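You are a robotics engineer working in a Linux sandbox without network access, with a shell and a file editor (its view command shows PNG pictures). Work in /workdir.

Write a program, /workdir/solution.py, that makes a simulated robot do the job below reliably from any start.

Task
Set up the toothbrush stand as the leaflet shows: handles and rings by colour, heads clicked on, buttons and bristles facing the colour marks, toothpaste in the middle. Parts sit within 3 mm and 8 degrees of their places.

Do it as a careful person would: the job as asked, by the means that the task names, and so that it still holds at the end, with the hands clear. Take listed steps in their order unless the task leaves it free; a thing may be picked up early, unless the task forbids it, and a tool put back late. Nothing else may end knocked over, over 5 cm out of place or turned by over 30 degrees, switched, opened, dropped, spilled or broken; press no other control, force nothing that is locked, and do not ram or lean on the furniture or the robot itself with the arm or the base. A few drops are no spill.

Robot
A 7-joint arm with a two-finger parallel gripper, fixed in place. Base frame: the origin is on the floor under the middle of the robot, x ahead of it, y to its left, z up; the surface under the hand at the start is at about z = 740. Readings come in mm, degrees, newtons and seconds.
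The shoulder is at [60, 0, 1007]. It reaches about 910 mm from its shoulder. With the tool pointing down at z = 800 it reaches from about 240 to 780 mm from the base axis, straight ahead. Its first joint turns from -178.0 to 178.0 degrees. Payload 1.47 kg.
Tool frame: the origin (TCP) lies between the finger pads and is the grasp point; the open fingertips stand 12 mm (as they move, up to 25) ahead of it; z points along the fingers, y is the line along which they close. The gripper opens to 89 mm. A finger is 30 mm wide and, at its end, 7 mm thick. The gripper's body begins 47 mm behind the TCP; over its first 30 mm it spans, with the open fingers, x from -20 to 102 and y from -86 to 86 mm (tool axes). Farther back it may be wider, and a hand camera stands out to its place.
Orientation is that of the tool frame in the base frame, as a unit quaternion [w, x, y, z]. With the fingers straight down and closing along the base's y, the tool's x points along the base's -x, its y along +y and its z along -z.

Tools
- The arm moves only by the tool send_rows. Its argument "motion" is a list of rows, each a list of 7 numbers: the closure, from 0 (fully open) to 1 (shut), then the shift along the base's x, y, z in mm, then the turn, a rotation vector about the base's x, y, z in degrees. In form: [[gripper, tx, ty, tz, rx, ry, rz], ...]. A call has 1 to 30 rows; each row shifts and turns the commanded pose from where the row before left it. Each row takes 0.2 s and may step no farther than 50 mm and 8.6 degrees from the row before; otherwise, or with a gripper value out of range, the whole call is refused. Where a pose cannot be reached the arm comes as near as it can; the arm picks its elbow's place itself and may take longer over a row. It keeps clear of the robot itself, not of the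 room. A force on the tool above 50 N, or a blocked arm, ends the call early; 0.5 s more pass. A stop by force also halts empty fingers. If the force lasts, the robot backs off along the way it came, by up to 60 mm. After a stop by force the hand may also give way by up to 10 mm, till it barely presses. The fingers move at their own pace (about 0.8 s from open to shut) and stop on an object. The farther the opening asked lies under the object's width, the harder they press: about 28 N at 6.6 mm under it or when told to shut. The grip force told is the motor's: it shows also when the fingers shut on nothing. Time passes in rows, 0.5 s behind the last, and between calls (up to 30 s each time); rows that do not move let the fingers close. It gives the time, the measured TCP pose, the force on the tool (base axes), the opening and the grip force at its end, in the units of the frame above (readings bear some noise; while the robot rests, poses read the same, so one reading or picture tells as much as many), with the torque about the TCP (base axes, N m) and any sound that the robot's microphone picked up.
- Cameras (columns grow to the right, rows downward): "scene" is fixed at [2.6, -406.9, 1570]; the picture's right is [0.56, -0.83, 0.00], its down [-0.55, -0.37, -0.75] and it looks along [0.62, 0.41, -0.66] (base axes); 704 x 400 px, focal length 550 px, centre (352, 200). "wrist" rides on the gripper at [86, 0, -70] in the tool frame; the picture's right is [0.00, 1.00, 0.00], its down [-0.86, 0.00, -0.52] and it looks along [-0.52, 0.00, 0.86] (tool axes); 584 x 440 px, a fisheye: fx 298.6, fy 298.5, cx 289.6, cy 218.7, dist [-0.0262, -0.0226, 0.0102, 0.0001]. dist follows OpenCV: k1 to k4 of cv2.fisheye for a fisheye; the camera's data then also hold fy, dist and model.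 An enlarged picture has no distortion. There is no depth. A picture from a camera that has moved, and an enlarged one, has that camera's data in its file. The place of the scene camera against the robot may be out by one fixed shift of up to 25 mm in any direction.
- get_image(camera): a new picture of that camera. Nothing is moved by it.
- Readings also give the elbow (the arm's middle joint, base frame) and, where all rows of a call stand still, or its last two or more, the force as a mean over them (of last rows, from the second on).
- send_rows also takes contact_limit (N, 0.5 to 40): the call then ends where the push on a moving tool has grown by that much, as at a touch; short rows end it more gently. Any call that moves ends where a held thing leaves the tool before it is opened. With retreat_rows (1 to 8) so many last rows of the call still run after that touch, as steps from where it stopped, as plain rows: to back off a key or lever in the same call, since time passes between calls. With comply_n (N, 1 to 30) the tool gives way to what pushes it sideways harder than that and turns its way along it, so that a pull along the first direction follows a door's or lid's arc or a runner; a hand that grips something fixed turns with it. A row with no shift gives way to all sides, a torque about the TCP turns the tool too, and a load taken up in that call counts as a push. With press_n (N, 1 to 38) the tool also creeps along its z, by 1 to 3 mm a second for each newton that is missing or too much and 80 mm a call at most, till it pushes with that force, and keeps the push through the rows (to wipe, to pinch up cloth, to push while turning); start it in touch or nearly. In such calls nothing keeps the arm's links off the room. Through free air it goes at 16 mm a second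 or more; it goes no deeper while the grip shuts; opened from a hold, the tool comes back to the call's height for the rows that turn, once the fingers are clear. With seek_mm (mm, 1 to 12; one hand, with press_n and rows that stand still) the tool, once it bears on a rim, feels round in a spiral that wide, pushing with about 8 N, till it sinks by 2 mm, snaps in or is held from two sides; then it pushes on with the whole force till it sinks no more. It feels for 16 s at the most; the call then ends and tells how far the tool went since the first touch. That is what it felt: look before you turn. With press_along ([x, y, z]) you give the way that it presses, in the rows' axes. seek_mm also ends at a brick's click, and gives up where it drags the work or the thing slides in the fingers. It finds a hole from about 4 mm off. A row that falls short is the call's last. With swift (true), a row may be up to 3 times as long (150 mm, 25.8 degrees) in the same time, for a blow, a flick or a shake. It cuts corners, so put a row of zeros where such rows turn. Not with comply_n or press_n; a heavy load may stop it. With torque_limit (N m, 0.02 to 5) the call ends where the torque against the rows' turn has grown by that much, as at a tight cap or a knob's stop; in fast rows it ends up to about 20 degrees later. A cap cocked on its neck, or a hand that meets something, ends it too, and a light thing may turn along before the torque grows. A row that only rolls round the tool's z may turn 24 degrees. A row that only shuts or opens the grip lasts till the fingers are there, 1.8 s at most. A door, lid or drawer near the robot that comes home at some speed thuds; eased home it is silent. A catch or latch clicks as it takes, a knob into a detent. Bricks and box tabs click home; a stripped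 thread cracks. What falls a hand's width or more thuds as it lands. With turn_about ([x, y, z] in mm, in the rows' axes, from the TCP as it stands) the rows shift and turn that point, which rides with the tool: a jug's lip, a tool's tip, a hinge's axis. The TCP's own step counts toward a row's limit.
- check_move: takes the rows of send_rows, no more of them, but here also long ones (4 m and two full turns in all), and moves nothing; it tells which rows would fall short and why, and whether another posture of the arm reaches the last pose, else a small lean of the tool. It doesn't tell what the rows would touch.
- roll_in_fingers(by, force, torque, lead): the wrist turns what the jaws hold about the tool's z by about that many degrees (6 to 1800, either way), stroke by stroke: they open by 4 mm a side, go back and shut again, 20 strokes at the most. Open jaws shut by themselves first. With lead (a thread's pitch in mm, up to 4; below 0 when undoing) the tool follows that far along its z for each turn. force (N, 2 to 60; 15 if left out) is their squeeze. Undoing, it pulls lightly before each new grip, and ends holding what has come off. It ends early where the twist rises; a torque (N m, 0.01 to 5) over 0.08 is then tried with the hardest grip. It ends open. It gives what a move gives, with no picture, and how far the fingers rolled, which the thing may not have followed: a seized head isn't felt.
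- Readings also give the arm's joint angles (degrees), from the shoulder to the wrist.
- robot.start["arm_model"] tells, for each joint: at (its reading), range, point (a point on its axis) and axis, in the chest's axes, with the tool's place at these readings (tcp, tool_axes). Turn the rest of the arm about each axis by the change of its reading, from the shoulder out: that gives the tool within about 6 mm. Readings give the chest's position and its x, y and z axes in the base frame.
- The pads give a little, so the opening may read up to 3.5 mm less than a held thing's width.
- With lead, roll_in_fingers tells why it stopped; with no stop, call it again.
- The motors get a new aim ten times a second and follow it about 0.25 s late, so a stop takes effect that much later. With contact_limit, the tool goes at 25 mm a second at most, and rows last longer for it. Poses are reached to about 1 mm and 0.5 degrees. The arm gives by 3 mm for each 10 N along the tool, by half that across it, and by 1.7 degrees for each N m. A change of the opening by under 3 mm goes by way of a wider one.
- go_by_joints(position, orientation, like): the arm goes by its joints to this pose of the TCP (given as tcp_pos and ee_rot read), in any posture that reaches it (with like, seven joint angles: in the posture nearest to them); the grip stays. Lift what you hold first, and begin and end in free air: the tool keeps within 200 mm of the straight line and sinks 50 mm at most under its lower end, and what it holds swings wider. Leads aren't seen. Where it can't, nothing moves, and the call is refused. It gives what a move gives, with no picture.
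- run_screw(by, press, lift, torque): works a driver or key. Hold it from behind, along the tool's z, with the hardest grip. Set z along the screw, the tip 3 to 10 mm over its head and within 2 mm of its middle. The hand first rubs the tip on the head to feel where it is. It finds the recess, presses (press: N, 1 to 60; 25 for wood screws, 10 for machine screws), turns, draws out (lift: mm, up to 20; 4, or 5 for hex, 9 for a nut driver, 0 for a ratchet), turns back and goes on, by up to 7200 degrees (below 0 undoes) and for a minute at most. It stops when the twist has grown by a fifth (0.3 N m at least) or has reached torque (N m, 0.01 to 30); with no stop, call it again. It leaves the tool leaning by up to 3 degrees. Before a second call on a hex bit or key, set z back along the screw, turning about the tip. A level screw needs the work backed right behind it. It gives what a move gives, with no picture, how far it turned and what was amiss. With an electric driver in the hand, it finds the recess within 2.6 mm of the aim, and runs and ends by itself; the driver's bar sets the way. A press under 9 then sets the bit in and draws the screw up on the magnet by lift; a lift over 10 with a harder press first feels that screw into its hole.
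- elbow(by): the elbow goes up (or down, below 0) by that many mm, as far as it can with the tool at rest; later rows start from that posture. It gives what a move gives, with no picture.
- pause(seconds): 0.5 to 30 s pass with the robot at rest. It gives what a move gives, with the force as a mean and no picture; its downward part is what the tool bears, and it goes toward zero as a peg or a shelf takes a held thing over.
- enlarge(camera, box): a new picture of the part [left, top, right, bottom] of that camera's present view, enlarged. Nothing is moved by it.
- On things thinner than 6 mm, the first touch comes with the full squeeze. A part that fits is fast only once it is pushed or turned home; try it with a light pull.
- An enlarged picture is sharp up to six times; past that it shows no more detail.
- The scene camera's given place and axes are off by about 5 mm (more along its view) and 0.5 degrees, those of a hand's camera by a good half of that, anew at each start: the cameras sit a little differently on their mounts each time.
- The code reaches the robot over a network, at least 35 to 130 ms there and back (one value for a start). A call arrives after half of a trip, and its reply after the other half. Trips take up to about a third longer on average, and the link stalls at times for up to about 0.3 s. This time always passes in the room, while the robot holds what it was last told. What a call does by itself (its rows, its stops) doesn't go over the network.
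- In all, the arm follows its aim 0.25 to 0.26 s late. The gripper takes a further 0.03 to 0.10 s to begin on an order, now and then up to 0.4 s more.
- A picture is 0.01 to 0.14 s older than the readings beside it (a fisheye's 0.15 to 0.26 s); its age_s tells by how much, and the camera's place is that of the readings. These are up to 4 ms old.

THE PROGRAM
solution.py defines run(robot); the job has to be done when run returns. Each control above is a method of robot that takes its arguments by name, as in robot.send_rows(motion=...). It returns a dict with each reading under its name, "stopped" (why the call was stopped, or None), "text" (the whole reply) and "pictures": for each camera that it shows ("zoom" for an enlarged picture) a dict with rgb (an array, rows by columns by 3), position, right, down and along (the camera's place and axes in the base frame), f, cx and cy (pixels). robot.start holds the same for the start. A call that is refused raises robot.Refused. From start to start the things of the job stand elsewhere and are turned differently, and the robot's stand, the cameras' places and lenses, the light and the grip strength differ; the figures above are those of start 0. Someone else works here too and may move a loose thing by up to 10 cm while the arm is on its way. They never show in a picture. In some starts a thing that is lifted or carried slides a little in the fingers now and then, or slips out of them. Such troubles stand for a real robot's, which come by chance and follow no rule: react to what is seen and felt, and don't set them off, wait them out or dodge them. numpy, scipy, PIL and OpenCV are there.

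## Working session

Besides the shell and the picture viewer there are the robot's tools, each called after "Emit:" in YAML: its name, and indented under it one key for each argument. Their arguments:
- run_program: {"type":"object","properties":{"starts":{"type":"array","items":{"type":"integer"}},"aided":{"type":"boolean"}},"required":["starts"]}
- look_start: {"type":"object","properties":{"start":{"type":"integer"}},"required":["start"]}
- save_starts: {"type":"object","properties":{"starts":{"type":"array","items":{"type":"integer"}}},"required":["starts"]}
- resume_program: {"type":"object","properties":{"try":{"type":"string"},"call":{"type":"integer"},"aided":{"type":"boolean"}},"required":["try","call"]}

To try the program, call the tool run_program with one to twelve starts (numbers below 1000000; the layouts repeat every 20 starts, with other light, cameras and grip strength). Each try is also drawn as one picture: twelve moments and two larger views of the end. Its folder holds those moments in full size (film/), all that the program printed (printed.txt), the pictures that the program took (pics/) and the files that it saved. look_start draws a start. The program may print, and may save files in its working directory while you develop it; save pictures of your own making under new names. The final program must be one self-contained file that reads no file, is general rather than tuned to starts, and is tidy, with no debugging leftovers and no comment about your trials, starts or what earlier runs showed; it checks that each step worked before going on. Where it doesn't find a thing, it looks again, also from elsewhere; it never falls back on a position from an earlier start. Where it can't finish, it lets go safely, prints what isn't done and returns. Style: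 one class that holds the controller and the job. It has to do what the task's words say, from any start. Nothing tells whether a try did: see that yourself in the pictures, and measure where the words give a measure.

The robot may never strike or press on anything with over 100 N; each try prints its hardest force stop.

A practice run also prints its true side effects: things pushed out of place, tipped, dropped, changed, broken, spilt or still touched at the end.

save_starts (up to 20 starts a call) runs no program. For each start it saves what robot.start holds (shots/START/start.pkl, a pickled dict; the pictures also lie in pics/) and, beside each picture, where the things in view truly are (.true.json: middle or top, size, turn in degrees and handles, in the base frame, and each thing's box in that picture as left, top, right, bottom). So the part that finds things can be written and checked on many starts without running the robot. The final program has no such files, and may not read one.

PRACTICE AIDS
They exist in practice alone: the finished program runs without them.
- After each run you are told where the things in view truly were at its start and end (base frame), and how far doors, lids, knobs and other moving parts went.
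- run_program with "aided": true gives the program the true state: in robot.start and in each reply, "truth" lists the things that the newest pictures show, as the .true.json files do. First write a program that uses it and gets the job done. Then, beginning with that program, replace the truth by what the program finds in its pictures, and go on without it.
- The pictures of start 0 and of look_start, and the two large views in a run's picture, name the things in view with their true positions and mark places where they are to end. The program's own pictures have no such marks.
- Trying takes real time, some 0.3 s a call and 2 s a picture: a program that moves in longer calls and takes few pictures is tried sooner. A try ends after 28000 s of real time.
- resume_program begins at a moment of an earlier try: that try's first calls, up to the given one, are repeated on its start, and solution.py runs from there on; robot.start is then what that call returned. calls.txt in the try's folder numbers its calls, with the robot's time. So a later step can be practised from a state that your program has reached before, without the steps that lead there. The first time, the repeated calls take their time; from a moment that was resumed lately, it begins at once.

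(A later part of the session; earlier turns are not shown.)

Emit:
run_program:
  starts: [9,20,47]
  aided: true

```text
start 9: the program ran to its end; ended at 2508 s after 1462 calls; force stops 1, the hardest at 50 N; side effects: none; picture: runs/034_start9/film.png
truly, at the start (base frame, mm): toothbrush stand middle [698.0, -33.0, 766.0], turned 110.0 degrees; toothpaste dispenser middle [746.0, -475.0, 811.0], turned 143.0 degrees; red toothbrush handle middle [728.0, 176.0, 824.0], turned -79.0 degrees; red ring middle [501.0, -393.0, 744.0], turned -97.0 degrees; teal toothbrush handle middle [469.0, 142.0, 824.0], turned -105.0 degrees; teal ring middle [555.0, -202.0, 744.0], turned -44.0 degrees; purple toothbrush handle middle [600.0, 278.0, 824.0], turned -123.0 degrees; purple ring middle [512.0, -246.0, 744.0], turned 102.0 degrees; orange toothbrush handle middle [657.0, 172.0, 824.0], turned -43.0 degrees; orange ring middle [538.0, -98.0, 744.0], turned -159.0 degrees; brush head middle [674.0, -290.0, 786.0], turned -91.0 degrees; brush head middle [674.0, -336.0, 786.0], turned -91.0 degrees; brush head middle [673.0, -382.0, 786.0], turned -91.0 degrees; brush head middle [672.0, -428.0, 786.0], turned -91.0 degrees
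truly, at the end (base frame, mm): toothbrush stand middle [699.0, -33.0, 766.0], turned 110.0 degrees; toothpaste dispenser middle [700.0, -33.0, 833.0], turned 174.0 degrees; red toothbrush handle middle [744.0, -153.0, 846.0], turned 110.0 degrees; red ring middle [744.0, -153.0, 906.0], turned -97.0 degrees; teal toothbrush handle middle [722.0, -95.0, 846.0], turned 112.0 degrees; teal ring middle [722.0, -95.0, 906.0], turned -44.0 degrees; purple toothbrush handle middle [676.0, 28.0, 846.0], turned 111.0 degrees; purple ring middle [676.0, 28.0, 906.0], turned 104.0 degrees; orange toothbrush handle middle [653.0, 86.0, 846.0], turned 110.0 degrees; orange ring middle [654.0, 87.0, 906.0], turned -158.0 degrees; brush head middle [693.0, 46.0, 770.0], turned -146.0 degrees; brush head middle [678.0, 29.0, 947.0], turned 111.0 degrees; brush head middle [745.0, -152.0, 947.0], turned 111.0 degrees; brush head middle [724.0, -94.0, 947.0], turned 111.0 degrees
Setback: laid down on purpose.
Setback: laid down on purpose.
Setback: laid down on purpose.
Setback: the fingers missed the head.
Setback: the head can't be reached where it is.
Setback: the head can't be reached where it is.
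Setback: the head can't be reached where it is.
Setback: the head still doesn't sit right.
Setback: the head can't be reached where it is.
Setback: the head can't be reached where it is.
Setback: the head can't be reached where it is.
Setback: the head can't be reached where it is.
Not done: orange head.

start 20: the program ran to its end; ended at 2759 s after 1695 calls; force stops 0; side effects: none; picture: runs/034_start20/film.png
truly, at the start (base frame, mm): toothbrush stand middle [666.0, 187.0, 766.0], turned -29.0 degrees; toothpaste dispenser middle [602.0, -242.0, 811.0], turned 50.0 degrees; red toothbrush handle middle [739.0, 458.0, 824.0], turned -73.0 degrees; red ring middle [538.0, -133.0, 744.0], turned 160.0 degrees; teal toothbrush handle middle [575.0, 412.0, 824.0], turned -91.0 degrees; teal ring middle [565.0, 38.0, 744.0], turned 109.0 degrees; purple toothbrush handle middle [606.0, 495.0, 824.0], turned -146.0 degrees; purple ring middle [606.0, -98.0, 744.0], turned 86.0 degrees; orange toothbrush handle middle [638.0, 369.0, 824.0], turned -89.0 degrees; orange ring middle [455.0, 88.0, 744.0], turned 97.0 degrees; brush head middle [717.0, 9.0, 786.0], turned -78.0 degrees; brush head middle [727.0, -36.0, 786.0], turned -78.0 degrees; brush head middle [737.0, -81.0, 786.0], turned -78.0 degrees; brush head middle [747.0, -125.0, 786.0], turned -78.0 degrees
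truly, at the end (base frame, mm): toothbrush stand middle [675.0, 184.0, 766.0], turned -30.0 degrees; toothpaste dispenser middle [675.0, 183.0, 833.0], turned 88.0 degrees; red toothbrush handle middle [565.0, 249.0, 846.0], turned -27.0 degrees; red ring middle [564.0, 248.0, 906.0], turned 157.0 degrees; teal toothbrush handle middle [618.0, 217.0, 846.0], turned -27.0 degrees; teal ring middle [617.0, 217.0, 906.0], turned 104.0 degrees; purple toothbrush handle middle [732.0, 151.0, 846.0], turned -30.0 degrees; purple ring middle [732.0, 151.0, 906.0], turned 87.0 degrees; orange toothbrush handle middle [785.0, 119.0, 846.0], turned -30.0 degrees; orange ring middle [785.0, 119.0, 906.0], turned 138.0 degrees; brush head middle [784.0, 118.0, 947.0], turned -30.0 degrees; brush head middle [617.0, 215.0, 947.0], turned -33.0 degrees; brush head middle [564.0, 247.0, 947.0], turned -31.0 degrees; brush head middle [731.0, 150.0, 947.0], turned -30.0 degrees; brush head rack middle [733.0, -58.0, 751.0], turned -77.0 degrees
Setback: laid down on purpose.
Setback: laid down on purpose.
Setback: laid down on purpose.
Setback: the arm fell short of its aim.
Setback: the teal handle isn't ready for its head.
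Setback: the head slipped out of the fingers.
Setback: the arm fell short of its aim.
Setback: the head is no longer where it was.
Setback: the arm can't reach so far.
The stand is set up.

start 47: the program ran to its end; ended at 2410 s after 1456 calls; force stops 0; side effects: none; picture: runs/034_start47/film.png
truly, at the start (base frame, mm): toothbrush stand middle [679.0, 72.0, 766.0], turned 177.0 degrees; toothpaste dispenser middle [804.0, -104.0, 811.0], turned 71.0 degrees; red toothbrush handle middle [546.0, 350.0, 824.0], turned -56.0 degrees; red ring middle [544.0, -299.0, 744.0], turned 15.0 degrees; teal toothbrush handle middle [566.0, 276.0, 824.0], turned -82.0 degrees; teal ring middle [566.0, -155.0, 744.0], turned -157.0 degrees; purple toothbrush handle middle [604.0, 336.0, 824.0], turned -107.0 degrees; purple ring middle [595.0, -215.0, 744.0], turned 111.0 degrees; orange toothbrush handle middle [767.0, 224.0, 824.0], turned -56.0 degrees; orange ring middle [523.0, -58.0, 744.0], turned -173.0 degrees; brush head middle [659.0, -92.0, 786.0], turned -72.0 degrees; brush head middle [673.0, -136.0, 786.0], turned -72.0 degrees; brush head middle [687.0, -179.0, 786.0], turned -72.0 degrees; brush head middle [702.0, -223.0, 786.0], turned -72.0 degrees; brush head rack middle [682.0, -157.0, 751.0], turned -72.0 degrees
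truly, at the end (base frame, mm): toothbrush stand middle [679.0, 72.0, 766.0], turned 177.0 degrees; toothpaste dispenser middle [679.0, 72.0, 833.0], turned 123.0 degrees; red toothbrush handle middle [807.0, 66.0, 846.0], turned 176.0 degrees; red ring middle [807.0, 66.0, 906.0], turned 9.0 degrees; teal toothbrush handle middle [745.0, 68.0, 846.0], turned 177.0 degrees; teal ring middle [746.0, 68.0, 906.0], turned -157.0 degrees; purple toothbrush handle middle [613.0, 76.0, 846.0], turned 178.0 degrees; purple ring middle [613.0, 76.0, 906.0], turned 114.0 degrees; orange toothbrush handle middle [552.0, 79.0, 846.0], turned 178.0 degrees; orange ring middle [552.0, 79.0, 906.0], turned -172.0 degrees; brush head middle [613.0, 78.0, 947.0], turned 177.0 degrees; brush head middle [552.0, 81.0, 947.0], turned 177.0 degrees; brush head middle [807.0, 67.0, 947.0], turned 177.0 degrees; brush head middle [745.0, 70.0, 947.0], turned 176.0 degrees; brush head rack middle [683.0, -156.0, 751.0], turned -72.0 degrees
Setback: the fingers missed the purple ring.
Setback: laid down on purpose.
Setback: laid down on purpose.
Setback: laid down on purpose.
Setback: the head can't be reached where it is.
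Setback: the fingers met something on their way to the head.
Setback: the head can't be reached where it is.
Setback: the head still doesn't sit right.
Setback: the arm fell short of its aim.
Setback: the arm fell short of its aim.
The stand is set up.
```

```bash
cd /workdir; for s in 9 20 47; do echo == $s; sed -n '/LAY/,$p' runs/034_start$s/log.txt | grep -E 'LAY|DRAG|PRINT|END|^S|^CAL' | grep -v -- '-1.00' | cut -c1-150; done
```

```text
== 9
LAY head (60, np.float64(-1.0), np.int64(15), 85.43433992626649, False) [743.6  38.  807.4]
PRINT Setback: laid down on purpose.
S148 head  0.21 [ 736.8 -490.3  747.8] err [100.1 -67.8 -38.7] yaw 173 tilt 88/0
S154 head propped 0.06 [ 693.7 -437.5  754. ] err [-12.6 -19.4 -29.7] yaw 22 tilt 85/0
S162 head  0.22 [ 757.2 -509.3  747. ] err [120.8 -85.  -39.2] yaw 176 tilt 89/0
S166 head propped 0.28 [ 765.5 -455.8  775.4] err [ 63.3 -12.9 -22.8] yaw -75 tilt 109/0
S175 head propped 0.00 [ 696.9 -488.1  808.2] err [ 26.8 -43.   -9.2] yaw -136 tilt 149/0
S182 head  -0.08 [441.7 146.  747.5] err [-268.6   67.2  -23.1] yaw 123 tilt 89/87
S183 head propped 0.49 [677.8  80.2 767.6] err [-1.5  2.   7.1] yaw 172 tilt 72/87
S186 head propped 0.54 [634.8  30.8 771.1] err [-69.8  17.9   2.6] yaw -13 tilt 85/87
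LAY head (60, np.float64(1.0), np.int64(50), -75.47871305301521, True) [ 683.7 -142.5  807.2]
PRINT Setback: laid down on purpose.
S204 head  0.58 [ 700.8 -196.   747. ] err [-2.2  0.3  0.4] yaw -92 tilt 88/91
LAY head (60, np.float64(-1.0), np.int64(15), 125.85802633021348, False) [728.4  75.7 807.3]
PRINT Setback: laid down on purpose.
S221 head  0.58 [738.8  17.7 747.4] err [ 55.1 -62.8 -21.8] yaw 132 tilt 89/87
S224 head propped 0.51 [721.2  73.6 743.7] err [14.1 19.9  5.7] yaw -17 tilt 27/87
S231 head  0.30 [ 662.7 -433.1  740. ] err [ -2.5  -3.8 -10.3] yaw -167 tilt 0/0
S232 head propped 0.70 [678.9  92.1 775.1] err [-2.8 15.  18.6] yaw 16 tilt 69/87
S241 head  0.31 [ 665.6 -434.5  740. ] err [ -1.2  -3.7 -10.3] yaw -95 tilt 0/0
S242 head propped 0.75 [701.4  57.7 772.5] err [0.5 0.3 1.9] yaw -1 tilt 89/87
PRINT Setback: the fingers missed the head.
PRINT Setback: the head can't be reached where it is.
PRINT Setback: the head can't be reached where it is.
PRINT Setback: the head can't be reached where it is.
DRAG head [701.3  58.5 770.7] [735.3  38.5 770.7] lean 64
CAL [-1.98, 1.62, -2.37, 0.09, 0.16, -0.26] table 740.00 ('red', 'teal', 'purple', 'orange') (np.float64(0.6683567099295115), 0) [697.3 -32.8 740. ] 1
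S429 head  0.21 [ 699.6 -322.5  747.2] err [ -14.9 -194.1 -200.7] yaw 53 tilt 88/0
S430 head  0.22 [ 804.7 -502.9  747.3] err [  51.1 -388.9 -197.7] yaw -59 tilt 89/0
S440 head  0.22 [ 770.4 -479.2  747.4] err [  76.3 -404.9 -200.4] yaw -54 tilt 89/0
S446 head propped 0.26 [ 733.5 -442.3  801.3] err [  -6.4 -339.7 -176.6] yaw -98 tilt 151/0
S454 head propped 0.72 [712.1  46.1 767.9] err [-9.3  9.6  6.2] yaw 13 tilt 74/87
DRAG head [718.7  34.7 767.9] [754.2  14.9 767.9] lean 28
S473 head  0.19 [ 722.4 -279.4  740. ] err [  -3.4 -185.2 -171.3] yaw 151 tilt 0/0
S475 head propped 0.69 [714.2  36.8 775.4] err [-7.6 12.4  4.2] yaw 177 tilt 95/87
S486 head propped 0.59 [717.3  26.7 793. ] err [-4.1  1.2 14.1] yaw -1 tilt 101/87
S498 head propped 0.64 [723.5  25.9 760.1] err [-0.6 -0.9 -1.2] yaw -180 tilt 79/87
DRAG head [723.2  26.  768.3] [750.8  -1.2 768.3] lean 53
S517 head  0.73 [753.   23.8 746.6] err [ -2.2  -3.7 -12.4] yaw 132 tilt 89/65
S522 head propped 0.79 [746.9  28.2 747.9] err [-3.6  3.1  1.4] yaw -2 tilt 65/65
DRAG head [749.6  25.5 745.9] [769.  -10.  745.9] lean 46
S534 head  0.79 [758.5  -4.8 748. ] err [  1.    4.1 -10.2] yaw -168 tilt 88/64
DRAG head [756.2  -5.2 744.5] [749.   32.8 744.5] lean 56
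PRINT Setback: the head still doesn't sit right.
S553 head  0.60 [730.3  26.8 740. ] err [  5.1 -23.2  15.7] yaw -141 tilt 0/65
S556 head  0.70 [750.6  24.1 746.2] err [ -2.4  -1.3 -12.9] yaw 121 tilt 88/65
S559 head propped 0.75 [750.5  21.4 749.7] err [ 3.5  0.8 -5.8] yaw -19 tilt 80/65
S564 head propped 0.82 [750.   25.5 742.7] err [ 1.9  2.7 -7.6] yaw -17 tilt 71/65
S576 head propped 0.35 [709.6  81.2 752.9] err [0.1 1.6 2.7] yaw -18 tilt 77/65
DRAG head [748.4  26.  745. ] [775.1  -2.9 745. ] lean 43
S617 head  0.17 [ 722.3 -280.6  740. ] err [  -3.5 -186.6 -171.3] yaw 160 tilt 0/0
S618 head  0.75 [774.7  11.6 747.5] err [-2.   1.6 -0.1] yaw -8 tilt 88/90
PRINT Setback: the head can't be reached where it is.
PRINT Setback: the head can't be reached where it is.
PRINT Setback: the head can't be reached where it is.
PRINT Setback: the head can't be reached where it is.
PRINT Not done: orange head.
END real 3473 cpu 370 calls 1462 pics 425 clock 2508
== 20
LAY head (60, np.float64(-1.0), np.int64(165), -129.32938478996365, False) [607.5 278.7 807.6]
PRINT Setback: laid down on purpose.
S219 head  -0.08 [454.2 139.1 747.3] err [-135.4 -158.6  -18.6] yaw 60 tilt 88/94
S221 head  0.36 [538.4 273.9 740. ] err [-18.4  -8.3  10.7] yaw 166 tilt 0/94
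S222 head propped 0.43 [534.4 300.6 744.5] err [-11.6   6.1  10.4] yaw 149 tilt 28/94
S225 head  0.17 [663.3 239.6 740. ] err [104.4 -42.9  10.7] yaw 90 tilt 0/94
S226 head propped 0.54 [532.2 301.  764.7] err [ 1.5 -1.9  6.9] yaw 175 tilt 76/94
S229 head propped 0.63 [587.9 261.2 771.1] err [-0.  -0.4  9.6] yaw 178 tilt 87/94
LAY head (60, np.float64(1.0), np.int64(230), -39.65390905346533, True) [627.7 150.  807.5]
PRINT Setback: laid down on purpose.
S246 head  0.56 [593.8 122.6 747.2] err [ 5.5 -1.9  2.6] yaw 171 tilt 89/94
S249 head propped 0.72 [655.4 131.1 758.3] err [-3.7  0.3 16.2] yaw -1 tilt 85/94
LAY head (60, np.float64(1.0), np.int64(260), -123.38222201276542, True) [540.8 200.8 806.5]
PRINT Setback: laid down on purpose.
S271 head  0.53 [470.1 235.1 747.1] err [-0.8  0.7  1.9] yaw 178 tilt 88/87
PRINT Setback: the arm fell short of its aim.
S320 head propped 0.63 [553.1 309.6 770.2] err [-0.4 -2.2 20.6] yaw -180 tilt 62/95
PRINT Setback: the teal handle isn't ready for its head.
CAL [1.22, -2.75, 1.71, 0.02, -0.11, 0.67] table 740.00 ('red', 'teal', 'purple', 'orange') (np.float64(0.6271618615936873), 0) [674.9 183.7 740. ] -2
PRINT Setback: the head slipped out of the fingers.
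S365 head  0.67 [631.  111.9 747.1] err [32.3 16.8  1.7] yaw -172 tilt 88/94
S374 head  0.55 [659. 131. 747.] err [-1.7  0.5  2.7] yaw -1 tilt 89/94
S375 head propped 0.27 [554.6 308.9 759.6] err [-13.    5.9  25.6] yaw 172 tilt 27/95
DRAG head [596.4 257.4 766.8] [615.6 293.1 766.8] lean 46
S392 head  0.43 [558.7 272.4 740. ] err [-18.3 -18.1  10.7] yaw -163 tilt 0/95
S397 head  0.36 [559.7 293.3 740. ] err [-16.9   3.1  10.7] yaw -148 tilt 0/95
S401 head  0.44 [576.  320.8 747.2] err [ 15.2   0.5 -18.6] yaw -169 tilt 88/95
S402 head propped 0.53 [637.9 241.9 778.7] err [ 91.4 -63.4   9.4] yaw -134 tilt 94/95
S405 head propped 0.64 [589.2 253.3 780.2] err [-1.3 -2.2 15.3] yaw 2 tilt 87/95
PRINT Setback: the arm fell short of its aim.
S416 head propped 0.59 [599.5 319.5 768.7] err [-0.1 -0.   5.3] yaw -177 tilt 85/96
S424 head  0.60 [603.3 327.6 747.3] err [  3.    8.1 -18.5] yaw -178 tilt 89/96
S427 head propped 0.55 [590.3 249.4 775.9] err [-6.5 -2.9 27.5] yaw -179 tilt 65/96
S434 head propped 0.78 [591.9 248.  767.1] err [ 0.6 -0.8 -1.4] yaw 2 tilt 93/96
PRINT Setback: the head is no longer where it was.
DRAG head [591.2 250.9 768.1] [581.  289.5 768.1] lean 18
S459 head  0.29 [628.3 250.5 746.7] err [ 13.8  -3.  -16.6] yaw -153 tilt 88/96
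S460 head  0.45 [597.8 320.2 747.9] err [  7.9   1.  -15.6] yaw 4 tilt 88/96
S461 head propped 0.36 [590.5 230.4 783.1] err [ -4.5 -17.8  17.5] yaw -0 tilt 88/96
S464 head propped 0.44 [596.8 250.2 763.9] err [-1.7 -9.9 25.4] yaw -18 tilt 40/96
S471 head propped 0.48 [595.6 248.5 768.1] err [-1.1 -2.3 16.5] yaw 177 tilt 71/96
DRAG head [595.8 248.3 767.9] [585.8 288.2 767.9] lean 34
S476 head  0.50 [632.3 276.  747.5] err [  6.7  11.7 -10.8] yaw -149 tilt 89/109
S481 head propped 0.57 [588.5 322.6 755.5] err [ 0.8 -1.   2.5] yaw -167 tilt 76/109
PRINT Setback: the arm can't reach so far.
S502 head propped 0.28 [520.1 223.5 759.2] err [-65.8 -42.1  16.2] yaw 75 tilt 63/109
S519 head propped 0.38 [570.3 305.1 781.9] err [-53.7 -15.9  20.6] yaw 130 tilt 89/109
S549 head  0.54 [626.7 263.3 747.3] err [  6.2   2.4 -13.5] yaw 16 tilt 88/109
DRAG head [624.2 260.4 746.8] [659.  279.4 746.8] lean 5
S556 head  0.54 [775.5 441.5 740. ] err [147.  140.2  28.7] yaw 143 tilt 0/94
S559 head  0.45 [642.8 267.6 747.6] err [ 1.3 -1.9 -0.2] yaw 180 tilt 89/94
S560 head propped 0.08 [702.6 193.8 773.2] err [107.6  69.   29.5] yaw -48 tilt 82/94
S567 head propped 0.39 [568.7 291.9 779.5] err [-84.4 -37.3  28.3] yaw -124 tilt 96/94
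S578 head propped 0.43 [566.5 296.4 764.6] err [-82.9 -34.6  26.5] yaw -64 tilt 73/94
S609 head  0.27 [604.8 265.8 740. ] err [-25.3 -38.7  28.7] yaw -56 tilt 0/94
S610 head  0.55 [470.2 234.3 747.2] err [-1.2 -0.3 -1.7] yaw -2 tilt 88/87
S750 head  0.26 [533.6  41.8 740. ] err [-1.6  0.3 -0.3] yaw 78 tilt 0/0
S753 head  0.24 [536.6  42.5 740. ] err [ 1.1  0.6 -0.3] yaw 60 tilt 0/0
S754 head propped 0.37 [687.1 213.1 764.3] err [ -65.8   84.7 -164.6] yaw -67 tilt 58/0
S757 head propped 0.27 [596.1 245.3 780. ] err [124.6  81.   23.8] yaw 22 tilt 104/87
S764 head  0.30 [536.5  42.6 740. ] err [ 0.2 -0.  -0.3] yaw 27 tilt 0/0
CAL [0.18, -2.61, 1.04, 0.04, -0.1, -0.1] table 740.00 ('red', 'teal', 'purple', 'orange') (np.float64(0.8620087948771998), 0) [675.1 183.5 740. ] -30
PRINT The stand is set up.
END real 3763 cpu 344 calls 1695 pics 491 clock 2759
== 47
LAY head (60, np.float64(-1.0), np.int64(-50), 48.58679316907623, True) [655.6 123.7 807.4]
PRINT Setback: laid down on purpose.
S152 head  0.65 [732.2 168.3 747.6] err [ 0.6 -0.  -0.1] yaw -180 tilt 88/94
LAY head (60, np.float64(1.0), np.int64(15), 100.89838089747232, True) [610.8  22.5 806.6]
PRINT Setback: laid down on purpose.
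S165 head  0.26 [594.5  31.3 740. ] err [ 28.8 -13.4   8.7] yaw 135 tilt 0/95
S166 head  0.19 [541.1  54.3 740. ] err [-24.7   9.8   8.7] yaw 130 tilt 0/95
S170 head  0.17 [831.6 -99.  740. ] err [143.6  78.2 -10.3] yaw 72 tilt 0/0
S171 head propped 0.50 [587.8  70.3 778.7] err [ 0.5 -1.1  5.5] yaw 9 tilt 103/95
LAY head (60, np.float64(1.0), np.int64(30), 106.76544039810003, False) [601.4  24.3 805.8]
PRINT Setback: laid down on purpose.
S184 head  0.61 [612.6  20.9 747.1] err [-2.8 -0.2  0.8] yaw -97 tilt 89/91
S228 head propped 0.04 [713.2 136.7 831.7] err [ -0.1 -69.7  49.6] yaw 140 tilt 172/94
DRAG head [585.8  73.8 769.2] [557.5  45.3 769.2] lean 52
S284 head  0.21 [591.1  60.7 740. ] err [27.2 17.3  8.7] yaw 80 tilt 0/95
S285 head  0.31 [541.7  53.4 740. ] err [-23.    8.8   8.7] yaw 131 tilt 0/95
S290 head propped 0.57 [588.2  74.  767.5] err [2.  1.8 0.8] yaw 13 tilt 91/95
PRINT Setback: the head can't be reached where it is.
PRINT Setback: the fingers met something on their way to the head.
PRINT Setback: the head can't be reached where it is.
DRAG head [615.6  21.3 747.9] [576.2  10.4 747.9] lean 27
S322 head  0.66 [608.   21.  747.9] err [ 0.5 -0.4  1.4] yaw -95 tilt 89/91
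DRAG head [607.2  23.4 746.4] [568.3  13.  746.4] lean 30
S330 head  0.52 [602.6  22.  747.1] err [ 0.7 -2.3  2.8] yaw 92 tilt 88/91
S331 head propped 0.21 [761.1  31.6 760.9] err [  39.   -42.4 -158.9] yaw -89 tilt 38/0
DRAG head [602.3  23.1 747.9] [566.2   3.  747.9] lean 38
S339 head  0.62 [594.9  23.4 747.6] err [ 1.  -1.4 -0.2] yaw -86 tilt 88/91
DRAG head [594.1  24.3 746.8] [621.7  -2.6 746.8] lean 5
S347 head  0.64 [599.6  25.6 747.7] err [ 2.9 -0.4 -0.1] yaw -131 tilt 88/91
DRAG head [597.3  25.4 746.4] [558.5  15.7 746.4] lean 36
PRINT Setback: the head still doesn't sit right.
S352 head  0.48 [560.8  26.7 740. ] err [ -3.3 -16.8   8.7] yaw 91 tilt 0/95
S355 head  0.56 [580.8  24.  747. ] err [-0.3 -1.1 -0.4] yaw -90 tilt 89/91
S419 head  0.70 [590.2  23.2 747.2] err [ 1.9 -2.3  2.8] yaw -1 tilt 89/90
S433 head  0.74 [554.2 -88.4 747.6] err [ 0.8 -0.1 -1.2] yaw 2 tilt 89/85
PRINT Setback: the arm fell short of its aim.
S446 head propped 0.54 [609.   26.2 759.1] err [-2.4  2.7 14.7] yaw -136 tilt 86/91
PRINT Setback: the arm fell short of its aim.
S467 head propped 0.65 [607.1  23.  757.1] err [-3.2 -3.4 16.7] yaw -87 tilt 77/91
PRINT The stand is set up.
END real 3297 cpu 317 calls 1456 pics 386 clock 2410
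```

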